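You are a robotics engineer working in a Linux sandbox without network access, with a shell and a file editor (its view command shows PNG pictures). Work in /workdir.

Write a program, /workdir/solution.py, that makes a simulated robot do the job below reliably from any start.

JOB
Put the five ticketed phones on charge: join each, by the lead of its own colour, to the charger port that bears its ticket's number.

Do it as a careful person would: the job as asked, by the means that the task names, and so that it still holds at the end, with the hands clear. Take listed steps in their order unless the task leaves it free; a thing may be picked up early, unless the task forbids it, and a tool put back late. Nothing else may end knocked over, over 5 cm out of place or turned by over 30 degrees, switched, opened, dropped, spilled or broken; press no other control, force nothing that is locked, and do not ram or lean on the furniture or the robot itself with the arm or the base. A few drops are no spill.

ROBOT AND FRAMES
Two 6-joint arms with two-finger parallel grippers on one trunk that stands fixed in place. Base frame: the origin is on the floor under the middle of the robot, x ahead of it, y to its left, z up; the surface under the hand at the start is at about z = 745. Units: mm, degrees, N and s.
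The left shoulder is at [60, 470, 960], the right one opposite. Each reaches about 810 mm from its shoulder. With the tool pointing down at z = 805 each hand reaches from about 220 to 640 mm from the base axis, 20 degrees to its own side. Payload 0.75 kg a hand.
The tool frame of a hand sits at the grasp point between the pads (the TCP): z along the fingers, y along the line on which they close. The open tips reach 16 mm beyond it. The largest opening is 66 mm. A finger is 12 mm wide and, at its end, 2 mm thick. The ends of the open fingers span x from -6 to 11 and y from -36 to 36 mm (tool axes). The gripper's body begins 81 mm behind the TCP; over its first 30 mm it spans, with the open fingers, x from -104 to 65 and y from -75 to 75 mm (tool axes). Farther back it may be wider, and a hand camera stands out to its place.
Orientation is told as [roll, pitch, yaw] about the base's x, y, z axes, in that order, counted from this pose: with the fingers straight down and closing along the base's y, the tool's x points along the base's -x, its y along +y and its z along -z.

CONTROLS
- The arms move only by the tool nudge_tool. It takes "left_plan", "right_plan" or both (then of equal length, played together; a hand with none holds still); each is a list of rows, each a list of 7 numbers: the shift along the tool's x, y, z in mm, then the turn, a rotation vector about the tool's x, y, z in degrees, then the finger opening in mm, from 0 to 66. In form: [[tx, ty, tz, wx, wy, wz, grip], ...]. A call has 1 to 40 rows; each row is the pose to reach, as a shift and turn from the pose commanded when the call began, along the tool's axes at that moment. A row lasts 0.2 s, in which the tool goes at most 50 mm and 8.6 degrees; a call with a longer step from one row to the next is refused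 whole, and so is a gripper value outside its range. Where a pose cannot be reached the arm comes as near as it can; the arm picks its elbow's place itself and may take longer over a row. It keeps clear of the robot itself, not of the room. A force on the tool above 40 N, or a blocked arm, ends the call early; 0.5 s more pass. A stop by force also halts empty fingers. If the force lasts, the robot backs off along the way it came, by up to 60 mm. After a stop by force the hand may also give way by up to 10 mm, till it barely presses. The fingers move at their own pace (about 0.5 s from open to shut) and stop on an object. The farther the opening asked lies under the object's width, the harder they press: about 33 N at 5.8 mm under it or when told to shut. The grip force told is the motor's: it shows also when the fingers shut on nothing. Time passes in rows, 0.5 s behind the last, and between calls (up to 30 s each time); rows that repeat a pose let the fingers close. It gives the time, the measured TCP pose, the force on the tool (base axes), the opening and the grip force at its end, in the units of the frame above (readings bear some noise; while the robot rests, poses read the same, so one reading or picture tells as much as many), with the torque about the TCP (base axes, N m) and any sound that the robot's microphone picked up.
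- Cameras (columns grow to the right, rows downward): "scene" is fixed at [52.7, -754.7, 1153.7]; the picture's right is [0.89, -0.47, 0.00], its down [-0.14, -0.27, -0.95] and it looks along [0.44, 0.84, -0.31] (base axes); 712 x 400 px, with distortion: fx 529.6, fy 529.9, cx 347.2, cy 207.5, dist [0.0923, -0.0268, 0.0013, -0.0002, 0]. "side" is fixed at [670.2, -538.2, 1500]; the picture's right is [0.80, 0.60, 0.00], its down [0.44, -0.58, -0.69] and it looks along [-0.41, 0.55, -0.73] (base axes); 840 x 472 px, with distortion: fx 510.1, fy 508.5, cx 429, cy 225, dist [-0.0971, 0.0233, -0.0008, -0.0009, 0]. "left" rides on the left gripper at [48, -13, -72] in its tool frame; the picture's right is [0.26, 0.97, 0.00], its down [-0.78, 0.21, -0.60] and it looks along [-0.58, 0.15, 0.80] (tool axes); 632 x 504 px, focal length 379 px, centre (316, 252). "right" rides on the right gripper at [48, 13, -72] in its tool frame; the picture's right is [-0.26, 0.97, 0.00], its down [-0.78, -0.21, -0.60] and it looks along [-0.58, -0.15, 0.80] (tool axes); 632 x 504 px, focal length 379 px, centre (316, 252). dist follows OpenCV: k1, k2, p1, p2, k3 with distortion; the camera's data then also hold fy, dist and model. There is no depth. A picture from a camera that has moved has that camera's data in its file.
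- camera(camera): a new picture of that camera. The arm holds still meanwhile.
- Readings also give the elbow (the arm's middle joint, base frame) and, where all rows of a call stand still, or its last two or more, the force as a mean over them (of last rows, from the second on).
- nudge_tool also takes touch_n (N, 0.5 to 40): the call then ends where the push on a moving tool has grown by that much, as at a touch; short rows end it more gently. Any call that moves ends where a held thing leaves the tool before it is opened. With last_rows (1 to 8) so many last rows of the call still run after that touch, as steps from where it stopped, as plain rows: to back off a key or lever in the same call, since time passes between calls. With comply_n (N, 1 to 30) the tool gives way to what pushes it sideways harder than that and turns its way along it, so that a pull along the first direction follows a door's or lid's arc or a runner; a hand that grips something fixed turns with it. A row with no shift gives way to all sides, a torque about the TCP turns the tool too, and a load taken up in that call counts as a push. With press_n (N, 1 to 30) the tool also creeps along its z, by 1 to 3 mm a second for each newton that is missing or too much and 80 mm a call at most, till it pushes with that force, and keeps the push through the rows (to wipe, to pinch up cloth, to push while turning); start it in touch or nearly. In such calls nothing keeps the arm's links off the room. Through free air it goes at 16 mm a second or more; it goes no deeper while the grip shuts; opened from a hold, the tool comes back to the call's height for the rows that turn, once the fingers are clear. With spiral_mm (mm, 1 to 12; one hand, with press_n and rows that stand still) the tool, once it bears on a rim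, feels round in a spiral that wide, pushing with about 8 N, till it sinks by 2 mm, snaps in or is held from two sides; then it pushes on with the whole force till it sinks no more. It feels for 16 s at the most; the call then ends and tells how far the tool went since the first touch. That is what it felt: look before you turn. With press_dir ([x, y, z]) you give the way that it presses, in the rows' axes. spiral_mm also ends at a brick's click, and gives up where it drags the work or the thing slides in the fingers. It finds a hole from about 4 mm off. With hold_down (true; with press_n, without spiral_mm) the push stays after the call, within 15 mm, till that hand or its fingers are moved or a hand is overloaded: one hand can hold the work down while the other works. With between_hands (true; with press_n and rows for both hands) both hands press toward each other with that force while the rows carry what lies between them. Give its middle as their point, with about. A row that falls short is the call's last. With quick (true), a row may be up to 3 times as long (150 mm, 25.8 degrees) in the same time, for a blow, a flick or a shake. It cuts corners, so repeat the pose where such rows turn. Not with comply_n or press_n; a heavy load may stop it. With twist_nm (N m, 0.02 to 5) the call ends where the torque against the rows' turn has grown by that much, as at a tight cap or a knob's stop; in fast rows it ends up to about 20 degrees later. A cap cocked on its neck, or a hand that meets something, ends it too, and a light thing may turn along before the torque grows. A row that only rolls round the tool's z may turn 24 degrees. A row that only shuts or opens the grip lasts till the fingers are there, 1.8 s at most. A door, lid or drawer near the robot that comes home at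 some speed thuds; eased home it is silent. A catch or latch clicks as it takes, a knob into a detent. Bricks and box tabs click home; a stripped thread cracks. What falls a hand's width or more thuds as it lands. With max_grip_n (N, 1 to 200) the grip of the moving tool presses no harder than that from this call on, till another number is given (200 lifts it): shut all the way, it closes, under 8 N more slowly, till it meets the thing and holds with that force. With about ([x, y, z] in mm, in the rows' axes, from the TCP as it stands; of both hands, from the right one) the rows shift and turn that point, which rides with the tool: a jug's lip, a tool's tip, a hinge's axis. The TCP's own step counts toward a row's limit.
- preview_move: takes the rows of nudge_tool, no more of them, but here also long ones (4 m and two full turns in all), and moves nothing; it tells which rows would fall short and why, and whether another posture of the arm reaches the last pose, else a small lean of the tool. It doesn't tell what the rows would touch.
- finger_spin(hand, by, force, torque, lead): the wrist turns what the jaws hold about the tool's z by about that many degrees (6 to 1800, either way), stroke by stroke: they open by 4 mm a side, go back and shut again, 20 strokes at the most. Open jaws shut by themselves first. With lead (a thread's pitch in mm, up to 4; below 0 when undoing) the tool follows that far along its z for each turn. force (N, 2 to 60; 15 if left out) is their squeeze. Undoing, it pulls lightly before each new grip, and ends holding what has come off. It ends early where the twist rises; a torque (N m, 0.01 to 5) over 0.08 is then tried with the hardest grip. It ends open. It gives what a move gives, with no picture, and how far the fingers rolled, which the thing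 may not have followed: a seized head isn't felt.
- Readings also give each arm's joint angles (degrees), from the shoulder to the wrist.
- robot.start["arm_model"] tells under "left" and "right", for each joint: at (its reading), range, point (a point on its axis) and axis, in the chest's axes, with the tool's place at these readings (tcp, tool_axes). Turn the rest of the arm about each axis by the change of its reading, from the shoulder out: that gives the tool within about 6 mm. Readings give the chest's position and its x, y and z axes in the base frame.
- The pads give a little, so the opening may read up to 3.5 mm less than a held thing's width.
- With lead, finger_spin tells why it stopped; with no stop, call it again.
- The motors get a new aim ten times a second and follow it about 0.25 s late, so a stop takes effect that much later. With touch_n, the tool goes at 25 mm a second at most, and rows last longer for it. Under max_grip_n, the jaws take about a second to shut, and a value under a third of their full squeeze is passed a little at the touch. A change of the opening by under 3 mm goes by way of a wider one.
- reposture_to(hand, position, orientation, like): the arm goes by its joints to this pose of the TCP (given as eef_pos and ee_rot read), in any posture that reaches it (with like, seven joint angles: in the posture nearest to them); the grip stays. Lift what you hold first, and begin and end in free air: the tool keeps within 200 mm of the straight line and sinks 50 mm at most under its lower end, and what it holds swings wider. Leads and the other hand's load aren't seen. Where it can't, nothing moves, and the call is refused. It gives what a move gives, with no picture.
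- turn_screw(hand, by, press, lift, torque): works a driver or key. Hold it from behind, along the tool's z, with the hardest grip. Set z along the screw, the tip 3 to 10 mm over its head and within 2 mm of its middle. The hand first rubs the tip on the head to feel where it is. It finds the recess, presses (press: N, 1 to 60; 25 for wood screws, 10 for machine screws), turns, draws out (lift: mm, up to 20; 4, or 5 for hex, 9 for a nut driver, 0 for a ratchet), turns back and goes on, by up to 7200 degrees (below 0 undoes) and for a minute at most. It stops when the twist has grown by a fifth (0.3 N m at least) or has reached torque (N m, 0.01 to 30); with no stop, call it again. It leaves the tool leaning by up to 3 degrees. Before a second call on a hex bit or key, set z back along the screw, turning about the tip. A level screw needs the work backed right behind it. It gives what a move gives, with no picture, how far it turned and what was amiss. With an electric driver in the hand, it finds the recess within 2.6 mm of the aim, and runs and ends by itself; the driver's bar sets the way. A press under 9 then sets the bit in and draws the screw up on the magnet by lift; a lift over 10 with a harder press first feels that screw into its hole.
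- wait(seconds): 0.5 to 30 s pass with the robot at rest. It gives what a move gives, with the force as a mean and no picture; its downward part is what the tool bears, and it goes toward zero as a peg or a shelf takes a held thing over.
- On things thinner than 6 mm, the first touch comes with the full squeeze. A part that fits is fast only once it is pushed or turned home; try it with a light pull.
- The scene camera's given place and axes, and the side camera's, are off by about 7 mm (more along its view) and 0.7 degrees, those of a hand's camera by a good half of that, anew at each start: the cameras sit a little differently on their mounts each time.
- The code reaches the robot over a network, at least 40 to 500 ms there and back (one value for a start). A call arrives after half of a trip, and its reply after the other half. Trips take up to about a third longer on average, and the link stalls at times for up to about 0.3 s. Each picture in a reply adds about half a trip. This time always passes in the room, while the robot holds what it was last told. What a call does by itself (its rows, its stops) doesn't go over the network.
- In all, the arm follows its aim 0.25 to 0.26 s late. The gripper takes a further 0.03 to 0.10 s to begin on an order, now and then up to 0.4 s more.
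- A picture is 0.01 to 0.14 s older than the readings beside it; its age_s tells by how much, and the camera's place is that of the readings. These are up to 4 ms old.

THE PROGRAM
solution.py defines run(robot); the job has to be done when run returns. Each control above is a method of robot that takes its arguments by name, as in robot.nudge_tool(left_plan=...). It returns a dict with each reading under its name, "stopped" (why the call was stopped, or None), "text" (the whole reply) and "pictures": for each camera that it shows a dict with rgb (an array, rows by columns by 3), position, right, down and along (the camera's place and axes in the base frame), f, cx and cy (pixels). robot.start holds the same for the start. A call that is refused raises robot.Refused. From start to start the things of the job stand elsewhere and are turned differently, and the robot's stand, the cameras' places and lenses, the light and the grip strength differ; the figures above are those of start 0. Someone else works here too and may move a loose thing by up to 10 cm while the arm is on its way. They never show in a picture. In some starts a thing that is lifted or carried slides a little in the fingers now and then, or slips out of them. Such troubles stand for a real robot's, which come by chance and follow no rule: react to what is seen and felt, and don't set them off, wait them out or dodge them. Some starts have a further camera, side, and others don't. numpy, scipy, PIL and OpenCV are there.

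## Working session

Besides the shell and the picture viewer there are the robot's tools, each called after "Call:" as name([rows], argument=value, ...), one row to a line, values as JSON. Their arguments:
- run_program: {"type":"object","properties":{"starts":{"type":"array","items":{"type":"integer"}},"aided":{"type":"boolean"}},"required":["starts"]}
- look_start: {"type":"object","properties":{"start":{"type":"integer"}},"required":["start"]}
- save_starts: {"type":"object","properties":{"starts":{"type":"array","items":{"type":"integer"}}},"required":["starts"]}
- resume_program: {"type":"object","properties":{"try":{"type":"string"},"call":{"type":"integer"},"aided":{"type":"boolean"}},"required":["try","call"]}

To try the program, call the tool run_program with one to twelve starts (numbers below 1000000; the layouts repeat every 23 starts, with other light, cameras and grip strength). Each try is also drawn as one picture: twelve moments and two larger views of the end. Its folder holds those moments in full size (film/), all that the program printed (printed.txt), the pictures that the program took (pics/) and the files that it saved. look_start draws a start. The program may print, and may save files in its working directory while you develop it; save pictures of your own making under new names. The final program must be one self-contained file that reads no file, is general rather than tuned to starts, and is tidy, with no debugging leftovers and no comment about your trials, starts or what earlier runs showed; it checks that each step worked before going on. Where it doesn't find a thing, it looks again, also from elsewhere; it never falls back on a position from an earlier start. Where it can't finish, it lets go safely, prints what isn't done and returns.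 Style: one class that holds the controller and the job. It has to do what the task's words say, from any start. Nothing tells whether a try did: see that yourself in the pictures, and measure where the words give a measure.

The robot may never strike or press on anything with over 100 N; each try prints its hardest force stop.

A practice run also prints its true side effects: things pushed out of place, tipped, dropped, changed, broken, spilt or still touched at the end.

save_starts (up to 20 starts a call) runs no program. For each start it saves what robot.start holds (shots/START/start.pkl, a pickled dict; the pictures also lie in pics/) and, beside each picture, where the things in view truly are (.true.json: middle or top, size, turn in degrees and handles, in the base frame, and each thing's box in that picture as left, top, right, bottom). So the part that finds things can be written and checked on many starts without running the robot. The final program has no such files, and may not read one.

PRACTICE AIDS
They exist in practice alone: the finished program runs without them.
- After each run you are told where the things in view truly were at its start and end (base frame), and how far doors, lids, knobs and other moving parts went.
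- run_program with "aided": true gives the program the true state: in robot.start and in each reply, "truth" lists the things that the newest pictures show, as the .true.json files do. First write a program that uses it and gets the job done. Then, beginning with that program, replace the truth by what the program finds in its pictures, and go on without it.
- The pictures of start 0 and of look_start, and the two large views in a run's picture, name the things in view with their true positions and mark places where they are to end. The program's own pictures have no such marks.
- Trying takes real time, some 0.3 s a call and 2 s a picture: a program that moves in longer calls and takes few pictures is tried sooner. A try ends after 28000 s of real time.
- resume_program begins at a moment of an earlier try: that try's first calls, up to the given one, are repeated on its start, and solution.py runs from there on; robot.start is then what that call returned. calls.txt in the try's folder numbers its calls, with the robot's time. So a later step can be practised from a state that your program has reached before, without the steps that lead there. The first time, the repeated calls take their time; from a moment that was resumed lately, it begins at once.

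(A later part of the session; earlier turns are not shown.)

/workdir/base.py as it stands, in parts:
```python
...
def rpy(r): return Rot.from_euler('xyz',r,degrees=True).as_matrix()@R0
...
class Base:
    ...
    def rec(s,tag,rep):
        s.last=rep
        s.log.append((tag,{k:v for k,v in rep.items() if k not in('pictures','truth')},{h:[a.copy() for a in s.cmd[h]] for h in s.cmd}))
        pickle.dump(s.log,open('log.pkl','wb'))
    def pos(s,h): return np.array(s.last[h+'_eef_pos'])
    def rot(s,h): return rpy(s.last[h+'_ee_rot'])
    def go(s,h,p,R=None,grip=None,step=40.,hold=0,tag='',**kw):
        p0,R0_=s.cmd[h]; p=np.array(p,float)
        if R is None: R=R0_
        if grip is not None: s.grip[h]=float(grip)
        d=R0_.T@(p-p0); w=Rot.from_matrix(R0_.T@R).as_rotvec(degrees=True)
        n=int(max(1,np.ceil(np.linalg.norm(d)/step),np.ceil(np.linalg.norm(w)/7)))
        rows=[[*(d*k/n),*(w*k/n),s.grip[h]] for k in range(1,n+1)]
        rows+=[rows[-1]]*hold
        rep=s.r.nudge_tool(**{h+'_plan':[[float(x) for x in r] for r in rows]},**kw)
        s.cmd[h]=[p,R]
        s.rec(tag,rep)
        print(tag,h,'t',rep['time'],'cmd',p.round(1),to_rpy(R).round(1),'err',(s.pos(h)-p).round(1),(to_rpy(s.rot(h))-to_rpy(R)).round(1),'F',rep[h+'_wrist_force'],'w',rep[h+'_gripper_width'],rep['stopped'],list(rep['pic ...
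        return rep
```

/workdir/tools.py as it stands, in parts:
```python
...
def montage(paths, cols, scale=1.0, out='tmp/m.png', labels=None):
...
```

View /workdir/tmp/m3.png

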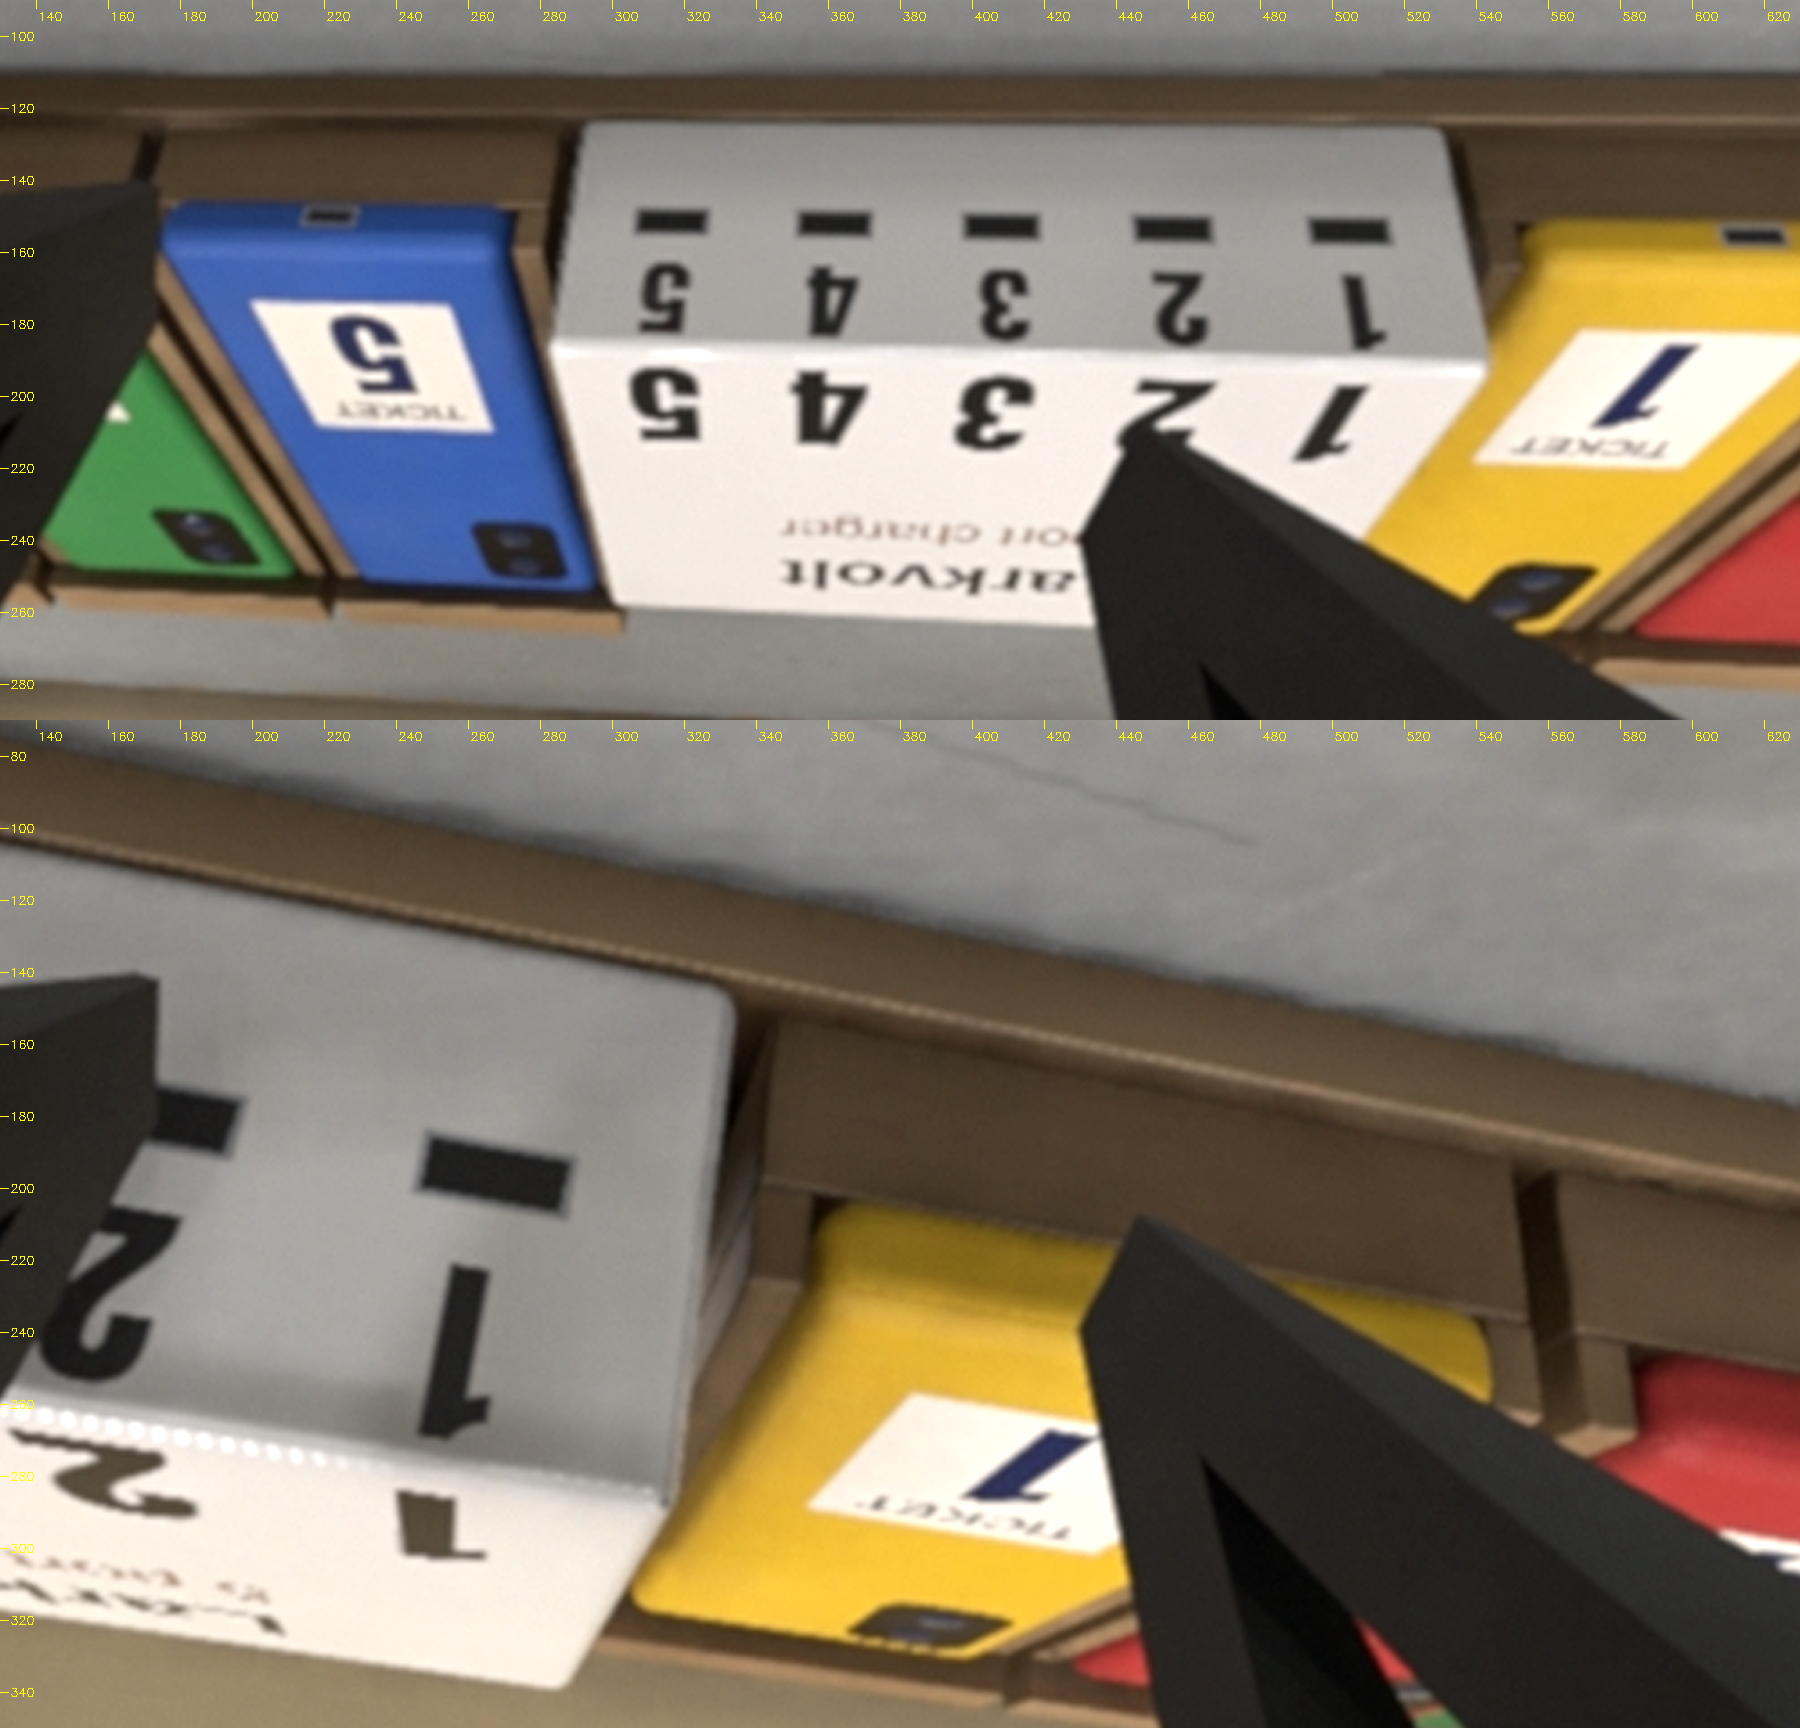

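```bash
cd /workdir; cat > ba0.py <<'EOF'
import numpy as np, json
from scipy.optimize import least_squares
from scipy.spatial.transform import Rotation as Rot
def cam(f):
    c=json.load(open(f)); return np.array(c['position']),np.array([c['right'],c['down'],c['along']]).T
C=[cam('runs/005_start2/pics/008_left.json'),cam('runs/005_start2/pics/018_left.json')]
names=dict(pitch=28,pz=785,cx=525,cw=75,cz0=753,cz1=812,cback=625,t0=545,t1=595,tw=24,sz=785,bx=520,bz=753,yc=55)
K=list(names)
def uv0(p): return np.array([130+p[0]/3.6,90+p[1]/3.6])
def uv1(p): return np.array([130+p[0]/3.6,70+(p[1]-720)/3.6])
def res(x):
    g=type('g',(),dict(zip(K,x[12:])))
    def pr(i,P):
        p,R=C[i]; R=Rot.from_rotvec(x[6*i:6*i+3]).as_matrix()@R; p=p+x[6*i+3:6*i+6]
        q=R.T@(np.array(P,float)-p); return np.array([316,252])+379*q[:2]/q[2]
    r=[]
    def pt(i,P,u): r.extend(pr(i,P)-(uv0,uv1)[i](u))
    def ln(i,P,u):
        a=pr(i,[P[0],0,P[1]]);b=pr(i,[P[0],200,P[1]]);d=(b-a)/np.linalg.norm(b-a);e=(uv0,uv1)[i](u)-a;r.append(d[0]*e[1]-d[1]*e[0])
    for k,u in zip((-2,-1,0,1,2),[(672,222),(834,224),(1001,227),(1173,229),(1350,231)]): pt(0,[g.cx,g.yc+k*g.pitch,g.pz],u)
    pt(0,[525,-75,g.sz],(329,216));pt(0,[525,185,g.sz],(1753,236))
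    pt(0,[g.t0,-75-g.tw,792],(250,300));pt(0,[g.t0,-75+g.tw,792],(450,306));pt(0,[g.t1,-75+g.tw,792],(494,432));pt(0,[g.t1,-75-g.tw,792],(317,424))
    pt(0,[g.t0,185-g.tw,792],(1581,329));pt(0,[g.t1,185-g.tw,792],(1473,463));pt(0,[g.t1,185+g.tw,792],(1686,467))
    pt(0,[g.cx,g.yc-g.cw,g.cz0],(582,123));pt(0,[g.cx,g.yc+g.cw,g.cz0],(1445,128));pt(0,[g.cx,g.yc-g.cw,g.cz1],(551,345));pt(0,[g.cx,g.yc+g.cw,g.cz1],(1488,366));pt(0,[g.cback,g.yc-g.cw,g.cz1],(613,604))
    ln(0,[g.bx,745],(300,73));ln(0,[g.bx,745],(1300,73));ln(0,[g.bx,g.bz],(300,118));ln(0,[g.bx,g.bz],(1700,122))
    pt(1,[g.cx,g.yc+2*g.pitch,g.pz],(496,1175));pt(1,[g.cx,g.yc+g.cw,g.cz0],(738,990));pt(1,[g.cx,g.yc+g.cw,g.cz1],(672,1508));pt(1,[g.cback,g.yc+g.cw,g.cz1],(563,1690))
    pt(1,[g.t0,185-g.tw,792],(912,1392));pt(1,[g.t1,185-g.tw,792],(806,1507));pt(1,[g.t1,185+g.tw,792],(1097,1553))
    ln(1,[g.bx,745],(1700,1098));ln(1,[g.bx,g.bz],(20,833));ln(1,[g.bx,g.bz],(1780,1178))
    r.append((g.sz-785)*2); r.append((g.bz-g.cz0)*2)
    r.extend((x[12:]-np.array(list(names.values())))*0.02)
    return np.array(r)
s=least_squares(res,np.r_[np.zeros(12),list(names.values())])
print(dict(zip(K,s.x[12:].round(1)))); print(np.degrees(s.x[:3]),s.x[3:6],np.degrees(s.x[6:9]),s.x[9:12]); print(s.fun.round(1))
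EOF
python3 ba0.py | sed 's/np.float64//g'
```

```text
{'pitch': (31.2), 'pz': (783.2), 'cx': (527.4), 'cw': (82.9), 'cz0': (756.5), 'cz1': (813.2), 'cback': (635.6), 't0': (542.7), 't1': (588.5), 'tw': (21.3), 'sz': (784.9), 'bx': (526.1), 'bz': (755.9), 'yc': (54.8)}
[ 0.61807382 -2.57765711 -2.956455  ] [ 2.29667526 -5.06872057 -1.32070396] [ 1.35200672 -1.86129626 -3.87912583] [ 0.29870977 -6.83411357 -3.78610402]
[ 0.   0.2  0.   0.3 -0.2  0.1 -0.5  0.2 -1.   0.3  0.4  0.1  0.4  0.1
 -0.   0.1  0.  -0.4 -0.3 -0.6  0.1  0.1  0.5 -0.2  0.3 -0.8 -0.3 -0.1
  0.6 -0.5 -1.6 -0.5 -0.7  0.1  1.8  0.6  0.4  0.3 -0.7 -1.3  1.4  0.4
  0.8 -0.3 -1.  -0.5  0.6 -0.2  0.5 -0.5 -0.3  0.5 -0.7  0.5 -0.   0.6
  2.  -0.1 -1.8 -0.1 -1.1  0.1 -0.   0.   0.2  0.1  0.   0.2 -0.  -0.1
 -0.1 -0.   0.1  0.1 -0. ]
```

```bash
cd /workdir; cat > col0.py <<'EOF'
import cv2,numpy as np,json
from tools import *
H=np.zeros((600,600),np.float32); 
res={}
for i in range(23):
  for h in ('left','right'):
    im=cv2.imread(f'shots/{i}/pics/000_{h}.png')[:,:,::-1].astype(np.float32)
    im=cv2.GaussianBlur(im,(0,0),0.8)
    mx=im.max(2);mn=im.min(2)
    m=(mx>70)&((mx-mn)/(mx+1)<0.22)&(mx<240)
    w=np.median(im[m],0)
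    v=im/w
    T=json.load(open(f'shots/{i}/pics/000_{h}.true.json'))['things']
    s=(v.max(2)-v.min(2))/(v.max(2)+1e-3)
    hsv=cv2.cvtColor(v/3,cv2.COLOR_RGB2HSV)
    for t in T:
        if 'box' in t and 'large' in t['name']:
            l,tp,r,b=t['box']; q=hsv[tp:b,l:r].reshape(-1,3); q=q[(q[:,1]>0.35)&(q[:,2]>0.15)]
            if len(q)>80:
                q[:,0]=(q[:,0]+30)%360-30
                res.setdefault(t['name'],[]).append(np.median(q,0)*[1,1,3])
    f=mx<55
    res.setdefault('w',[]).append(w); res.setdefault('finger',[]).append(np.median(im[f],0))
    ok=(hsv[...,2]>0.12)
    hh,_,_=np.histogram2d(hsv[...,1][ok],(hsv[...,0][ok]+30)%360,bins=(300,720),range=((0,1),(0,360)))
    res.setdefault('H',[]).append(hh)
H=np.log1p(sum(res.pop('H'))); cv2.imwrite('tmp/m3.png',cv2.resize(cv2.applyColorMap((H/H.max()*255).astype(np.uint8),cv2.COLORMAP_JET),None,fx=1.5,fy=1.5))
for k,v in res.items(): v=np.array(v); print(k,len(v),v.min(0).round(2),np.median(v,0).round(2),v.max(0).round(2))
EOF
python3 col0.py
```

```text
large red plug 43 [-1.9   0.48  1.02] [0.35 0.63 1.34] [1.76 0.69 1.5 ]
large blue plug 20 [221.13   0.56   1.02] [221.99   0.63   1.29] [223.04   0.66   1.45]
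large green plug 26 [128.16   0.38   1.02] [129.42   0.49   1.08] [131.24   0.53   1.15]
large purple plug 30 [266.26   0.43   1.11] [267.51   0.5    1.25] [268.67   0.53   1.43]
w 46 [103.71 106.36  98.29] [123.23 123.43 115.31] [159.15 157.55 153.52]
finger 46 [19.51 19.06 15.59] [25.43 24.33 20.38] [37.97 36.08 31.46]
large yellow plug 22 [42.94  0.56  1.12] [43.84  0.65  1.56] [44.82  0.69  1.65]
```

View /workdir/tmp/m3.png

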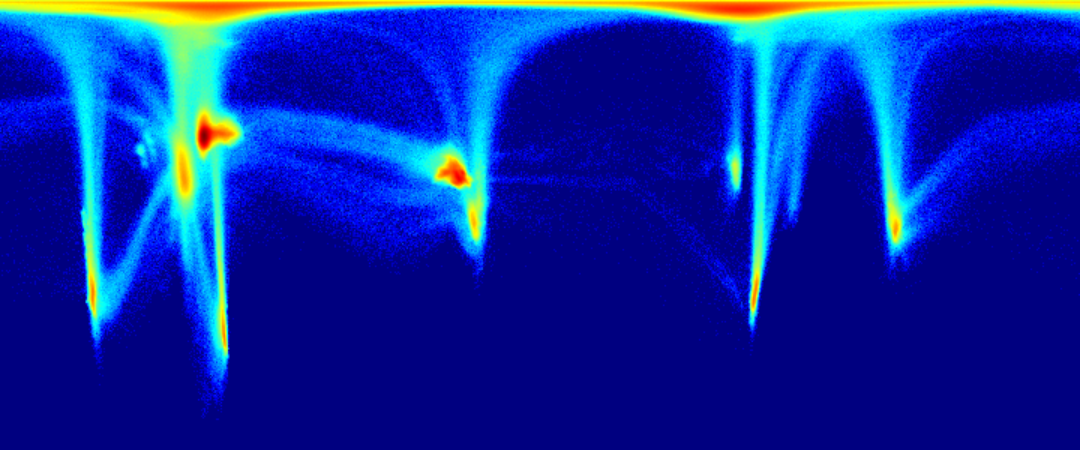

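```bash
cd /workdir; sed -i "s/        print(tag,h,'t'/        s.say(tag,h,'t'/" base.py; cat >> base.py <<'EOF'
    def say(s,*a):
        print(*a,file=open('notes.txt','a'))
    def pic(s,h):
        rep=s.r.camera(camera=h)
        if 'truth' in rep: s.truth={t['name']:t for t in rep['truth']}
        return rep['pictures'][h]
EOF
cat base.py > solution.py; cat >> solution.py <<'EOF'
def run(robot):
    b=Base(robot); h='left'
    T={t['name']:t for t in robot.start['truth']}
    b.go('right',[330,-330,1020],rpy([0,0,0]))
    for name,w,dest in (('large green plug',17,[86,783]),('small green plug',12,[185,785])):
        t=T[name]; a=t['yaw']+90; d=np.array([np.cos(np.radians(a)),np.sin(np.radians(a)),0])
        R=rpy([0,-30,a+3]); c=np.array(t['centre'])-d*8; p=c-R[:,2]*13
        b.go(h,p+[0,0,40],R,grip=36,hold=2); b.pic(h)
        b.go(h,p+[0,0,12],hold=2); b.pic(h)
        rep=b.go(h,p+[0,0,-15],touch_n=5,step=3); b.say(rep['text'][:600]); b.pic(h)
        rep=robot.nudge_tool(left_plan=[[0,0,0,0,0,0,36]]*3); b.rec('',rep); b.say(rep['text'][:300])
        b.cmd[h]=[b.pos(h),b.rot(h)]
        rep=b.go(h,b.cmd[h][0]+[0,0,1],grip=0,hold=3); b.say(rep['text'][:300]); b.pic(h)
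        b.go(h,b.cmd[h][0]+[0,0,60],hold=2); b.pic(h); b.say(b.truth[name])
        R=rpy([0,-30,3])
        for dx,dz in ((-20,25),(-20,0),(-8,0)):
            b.go(h,np.array([525-25+dx,dest[0]+4,dest[1]+dz])-R[:,2]*13,R,hold=2); b.pic(h); b.say(b.truth[name])
        b.pic('scene')
        b.go(h,p+[0,0,50],rpy([0,-30,a+3]));b.go(h,p+[0,0,5]); b.go(h,p+[0,0,5],grip=36,hold=2); b.go(h,p+[0,0,60])
        b.pic(h); T=b.truth
EOF
```

```text
(no output)
```

Call:
run_program(starts=[2], aided=true)

```text
start 2: the program ran to its end; ended at 49 s after 47 calls; force stops 0; side effects: none; picture: runs/006_start2/film.png
truly, at the start (base frame, mm): red lead middle [301.0, -35.0, 749.0]; large red plug middle [400.0, 25.0, 749.0], turned -77.0 degrees; small red plug middle [440.0, -19.0, 749.0], turned -80.0 degrees; yellow lead middle [359.0, -283.0, 747.0]; large yellow plug middle [483.0, -245.0, 749.0], turned -85.0 degrees; small yellow plug middle [488.0, -297.0, 749.0], turned -85.0 degrees; blue lead middle [299.0, 313.0, 747.0]; large blue plug middle [427.0, 292.0, 749.0], turned -111.0 degrees; small blue plug middle [408.0, 243.0, 749.0], turned -111.0 degrees; green lead middle [302.0, 144.0, 747.0]; large green plug middle [419.0, 198.0, 749.0], turned -77.0 degrees; small green plug middle [430.0, 148.0, 749.0], turned -77.0 degrees; purple lead middle [314.0, -67.0, 747.0]; large purple plug middle [443.0, -75.0, 749.0], turned -101.0 degrees; small purple plug middle [429.0, -125.0, 749.0], turned -107.0 degrees; blue phone middle [600.0, -75.0, 785.0], turned -90.0 degrees
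truly, at the end (base frame, mm): red lead middle [301.0, -35.0, 749.0]; large red plug middle [400.0, 25.0, 749.0], turned -77.0 degrees; small red plug middle [440.0, -19.0, 749.0], turned -80.0 degrees; yellow lead middle [359.0, -283.0, 747.0]; large yellow plug middle [483.0, -245.0, 749.0], turned -85.0 degrees; small yellow plug middle [488.0, -297.0, 749.0], turned -85.0 degrees; blue lead middle [299.0, 313.0, 747.0]; large blue plug middle [427.0, 292.0, 749.0], turned -111.0 degrees; small blue plug middle [408.0, 243.0, 749.0], turned -111.0 degrees; green lead middle [308.0, 131.0, 747.0]; large green plug middle [422.0, 200.0, 749.0], turned -76.0 degrees; small green plug middle [434.0, 139.0, 749.0], turned -73.0 degrees; purple lead middle [314.0, -67.0, 747.0]; large purple plug middle [443.0, -75.0, 749.0], turned -101.0 degrees; small purple plug middle [429.0, -125.0, 749.0], turned -107.0 degrees; yellow phone middle [600.0, 185.0, 785.0], turned -90.0 degrees
```

```bash
cd /workdir; d=$(ls -d runs/* | tail -1); grep -v -E "^(right|left_joint|left_elbow|chest|left_torque)" $d/notes.txt | cut -c1-260; python3 -c "
from tools import *
import glob
fs=sorted(glob.glob('$d/pics/*_left.png'))[1:]
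montage([cv2.imread(f)[::-1,::-1] for f in fs[:8]+fs[9:17]],4,0.78,'tmp/m3.png',[f[-12:-9] for f in fs[:8]+fs[9:17]])
"
```

```text
 right t 1.9 cmd [ 330. -330. 1020.] [0. 0. 0.] err [ 0.6  4.2 -1.4] [ 0.2  0.4 -0.3] F [1.5, 1.2, -0.1] w 66.1 None []
 left t 4.4 cmd [405.  194.4 800.3] [  0. -30.  16.] err [ 2.7 -1.6  5.3] [-0.9 -0.1  0.4] F [0.9, -0.5, 0.9] w 35.9 None []
 left t 6.1 cmd [405.  194.4 772.3] [  0. -30.  16.] err [ 3.  -1.2  5.6] [-0.9 -0.2  0.4] F [-0.2, -0.2, 1.6] w 35.9 None []
 left t 8.3 cmd [405.  194.4 745.3] [  0. -30.  16.] err [ 1.8 -0.  23.5] [-0.1 -0.1 -0.3] F [0.0, -0.5, 4.7] w 35.9 stopped in row 5 (left hand): the force on the tool changed by as much as was asked; the commanded pose now lies on the row's line, as far alon
time: 8.3
left_eef_pos: [406.8, 194.4, 768.8]
left_ee_rot: [-0.1, -30.1, 15.7]
left_wrist_force: [0.0, -0.5, 4.7]
left_gripper_width: 35.9
left_grip_force: 0.1
left joints allow a turn 
time: 10.0
left_eef_pos: [406.7, 194.3, 768.9]
left_ee_rot: [-0.2, -30.1, 15.8]
left_wrist_force: [-0.4, 0.0, 2.3]
left_mean force: [0.04, 0.33, 2.61]
left_gripper_width: 36.3
left_grip_force: 0.2
left_e
 left t 11.6 cmd [406.7 194.3 769.9] [ -0.2 -30.1  15.8] err [-0.6  1.3 -1.1] [0.3 0.2 0.5] F [-0.2, 0.6, -0.6] w 0.0 None []
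time: 11.6
left_eef_pos: [406.1, 195.6, 768.8]
left_ee_rot: [0.1, -29.9, 16.3]
left_wrist_force: [-0.2, 0.6, -0.6]
left_mean force: [0.09, 0.8, -0.17]
left_gripper_width: 0.0
left_grip_force: 18.5
left_e
 left t 13.5 cmd [406.7 194.3 829.9] [ -0.2 -30.1  15.8] err [-2.3  2.3 -8.1] [1.2 0.6 0.1] F [0.0, 0.2, -1.8] w 0.0 None []
{'name': 'large green plug', 'centre': [419.0, 198.0, 749.0], 'size': [17.0, 9.0, 35.0], 'yaw': -77.0, 'tilt': 90, 'foot_top_z': [745.0, 754.0]}
 left t 15.8 cmd [473.5  89.7 819.3] [  0. -30.   3.] err [-0.5  3.   0.3] [-0.   0.5  0.6] F [-2.7, 2.5, 0.6] w 0.0 None []
{'name': 'large green plug', 'centre': [419.0, 198.0, 749.0], 'size': [17.0, 9.0, 35.0], 'yaw': -77.0, 'tilt': 90, 'foot_top_z': [745.0, 754.0]}
 left t 17.5 cmd [473.5  89.7 794.3] [  0. -30.   3.] err [0.4 1.6 2.6] [-0.1  0.4  0.4] F [-0.6, 0.9, 0.9] w 0.0 None []
{'name': 'large green plug', 'centre': [419.0, 198.0, 749.0], 'size': [17.0, 9.0, 35.0], 'yaw': -77.0, 'tilt': 90, 'foot_top_z': [745.0, 754.0]}
 left t 19.3 cmd [485.5  89.7 794.3] [  0. -30.   3.] err [-2.2  0.5 -0.5] [0.  0.5 0.3] F [-2.2, 2.4, 1.1] w 0.0 None []
{'name': 'large green plug', 'centre': [419.0, 198.0, 749.0], 'size': [17.0, 9.0, 35.0], 'yaw': -77.0, 'tilt': 90, 'foot_top_z': [745.0, 754.0]}
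 left t 21.6 cmd [405.  194.4 810.3] [  0. -30.  16.] err [ 1.6  0.2 -4.3] [0.3 0.3 0.3] F [1.0, -1.4, -1.0] w 0.0 None []
 left t 22.7 cmd [405.  194.4 765.3] [  0. -30.  16.] err [-0.3  0.5  3.2] [-0.   0.3  0.6] F [-0.3, 0.1, 0.3] w 0.0 None []
 left t 24.3 cmd [405.  194.4 765.3] [  0. -30.  16.] err [-0.3  0.6  2.5] [-0.1  0.3  0.8] F [-0.9, 0.6, 2.2] w 36.1 None []
 left t 25.4 cmd [405.  194.4 820.3] [  0. -30.  16.] err [-2.7  3.2 -8.5] [1.2 0.6 0.2] F [-0.7, 0.2, -1.6] w 36.1 None []
 left t 27.5 cmd [416.  144.4 800.3] [  0. -30.  16.] err [-0.7  0.6  1.8] [0.1 0.2 0.7] F [-0.9, 2.3, 1.0] w 36.1 None []
 left t 29.1 cmd [416.  144.4 772.3] [  0. -30.  16.] err [-0.5  0.5  2.5] [0.3 0.3 0.5] F [-0.5, 1.6, 1.0] w 36.1 None []
 left t 31.6 cmd [416.  144.4 745.3] [  0. -30.  16.] err [-0.3  0.2 17.9] [0.3 0.1 0.2] F [-0.4, 0.5, 3.4] w 35.6 stopped in row 7 (left hand): the force on the tool changed by as much as was asked; the commanded pose now lies on the row's line, as far along 
time: 31.6
left_eef_pos: [415.7, 144.6, 763.2]
left_ee_rot: [0.3, -29.9, 16.2]
left_wrist_force: [-0.4, 0.5, 3.4]
left_gripper_width: 35.6
left_grip_force: 0.1
left joints allow a turn
time: 33.4
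left_eef_pos: [415.6, 144.5, 763.3]
left_ee_rot: [0.3, -29.9, 16.3]
left_wrist_force: [0.0, 1.6, 1.6]
left_mean force: [-0.21, 0.56, 1.66]
left_gripper_width: 36.0
left_grip_force: 0.3
left_e
 left t 34.9 cmd [415.6 144.5 764.3] [  0.3 -29.9  16.3] err [-0.5  1.  -0.9] [0.2 0.2 0.2] F [-0.4, -0.4, 0.3] w 1.6 None []
time: 34.9
left_eef_pos: [415.1, 145.5, 763.4]
left_ee_rot: [0.5, -29.7, 16.5]
left_wrist_force: [-0.4, -0.4, 0.3]
left_mean force: [-0.38, 0.36, -0.04]
left_gripper_width: 1.6
left_grip_force: 23.3
left_
 left t 36.8 cmd [415.6 144.5 824.3] [  0.3 -29.9  16.3] err [-1.9  1.5 -6.6] [ 0.8  0.3 -0.5] F [1.5, -1.1, -1.9] w 1.5 None []
{'name': 'small green plug', 'centre': [433.0, 139.0, 805.0], 'size': [12.0, 8.0, 30.0], 'yaw': -77.0, 'tilt': 93, 'foot_top_z': [800.0, 810.0]}
 left t 38.8 cmd [473.5 188.7 821.3] [  0. -30.   3.] err [-2.1 -0.8 -5.8] [0.1 0.6 0.1] F [0.6, -1.6, -2.0] w 1.5 None []
{'name': 'small green plug', 'centre': [491.0, 175.0, 802.0], 'size': [12.0, 8.0, 30.0], 'yaw': -90.0, 'tilt': 93, 'foot_top_z': [797.0, 807.0]}
 left t 40.6 cmd [473.5 188.7 796.3] [  0. -30.   3.] err [ 0.5 -3.7  5.1] [-0.8 -0.2  0.3] F [0.1, -0.1, 0.8] w 1.5 None []
{'name': 'small green plug', 'centre': [493.0, 171.0, 788.0], 'size': [12.0, 8.0, 30.0], 'yaw': -90.0, 'tilt': 94, 'foot_top_z': [783.0, 793.0]}
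 left t 42.3 cmd [485.5 188.7 796.3] [  0. -30.   3.] err [-4.8 -1.9  0.6] [-0.4  0.3 -0. ] F [-2.7, 1.8, 0.7] w 1.5 None []
{'name': 'small green plug', 'centre': [500.0, 173.0, 783.0], 'size': [12.0, 8.0, 30.0], 'yaw': -90.0, 'tilt': 93, 'foot_top_z': [778.0, 788.0]}
 left t 44.5 cmd [416.  144.4 810.3] [  0. -30.  16.] err [-2.5  2.8 -7.1] [ 1.3  0.4 -1.3] F [-0.4, 0.8, -1.4] w 1.5 None []
 left t 45.6 cmd [416.  144.4 765.3] [  0. -30.  16.] err [-0.1  0.9  4.3] [-0.2  0.   0.2] F [-0.9, 0.9, 0.5] w 1.5 None []
 left t 47.1 cmd [416.  144.4 765.3] [  0. -30.  16.] err [-0.3  1.   2.3] [-0.1  0.   0.3] F [-0.5, 1.5, 1.1] w 35.5 None []
 left t 48.3 cmd [416.  144.4 820.3] [  0. -30.  16.] err [ -3.    3.5 -10.3] [ 1.2  0.4 -0.4] F [-0.3, -0.5, -1.2] w 35.5 None []
```

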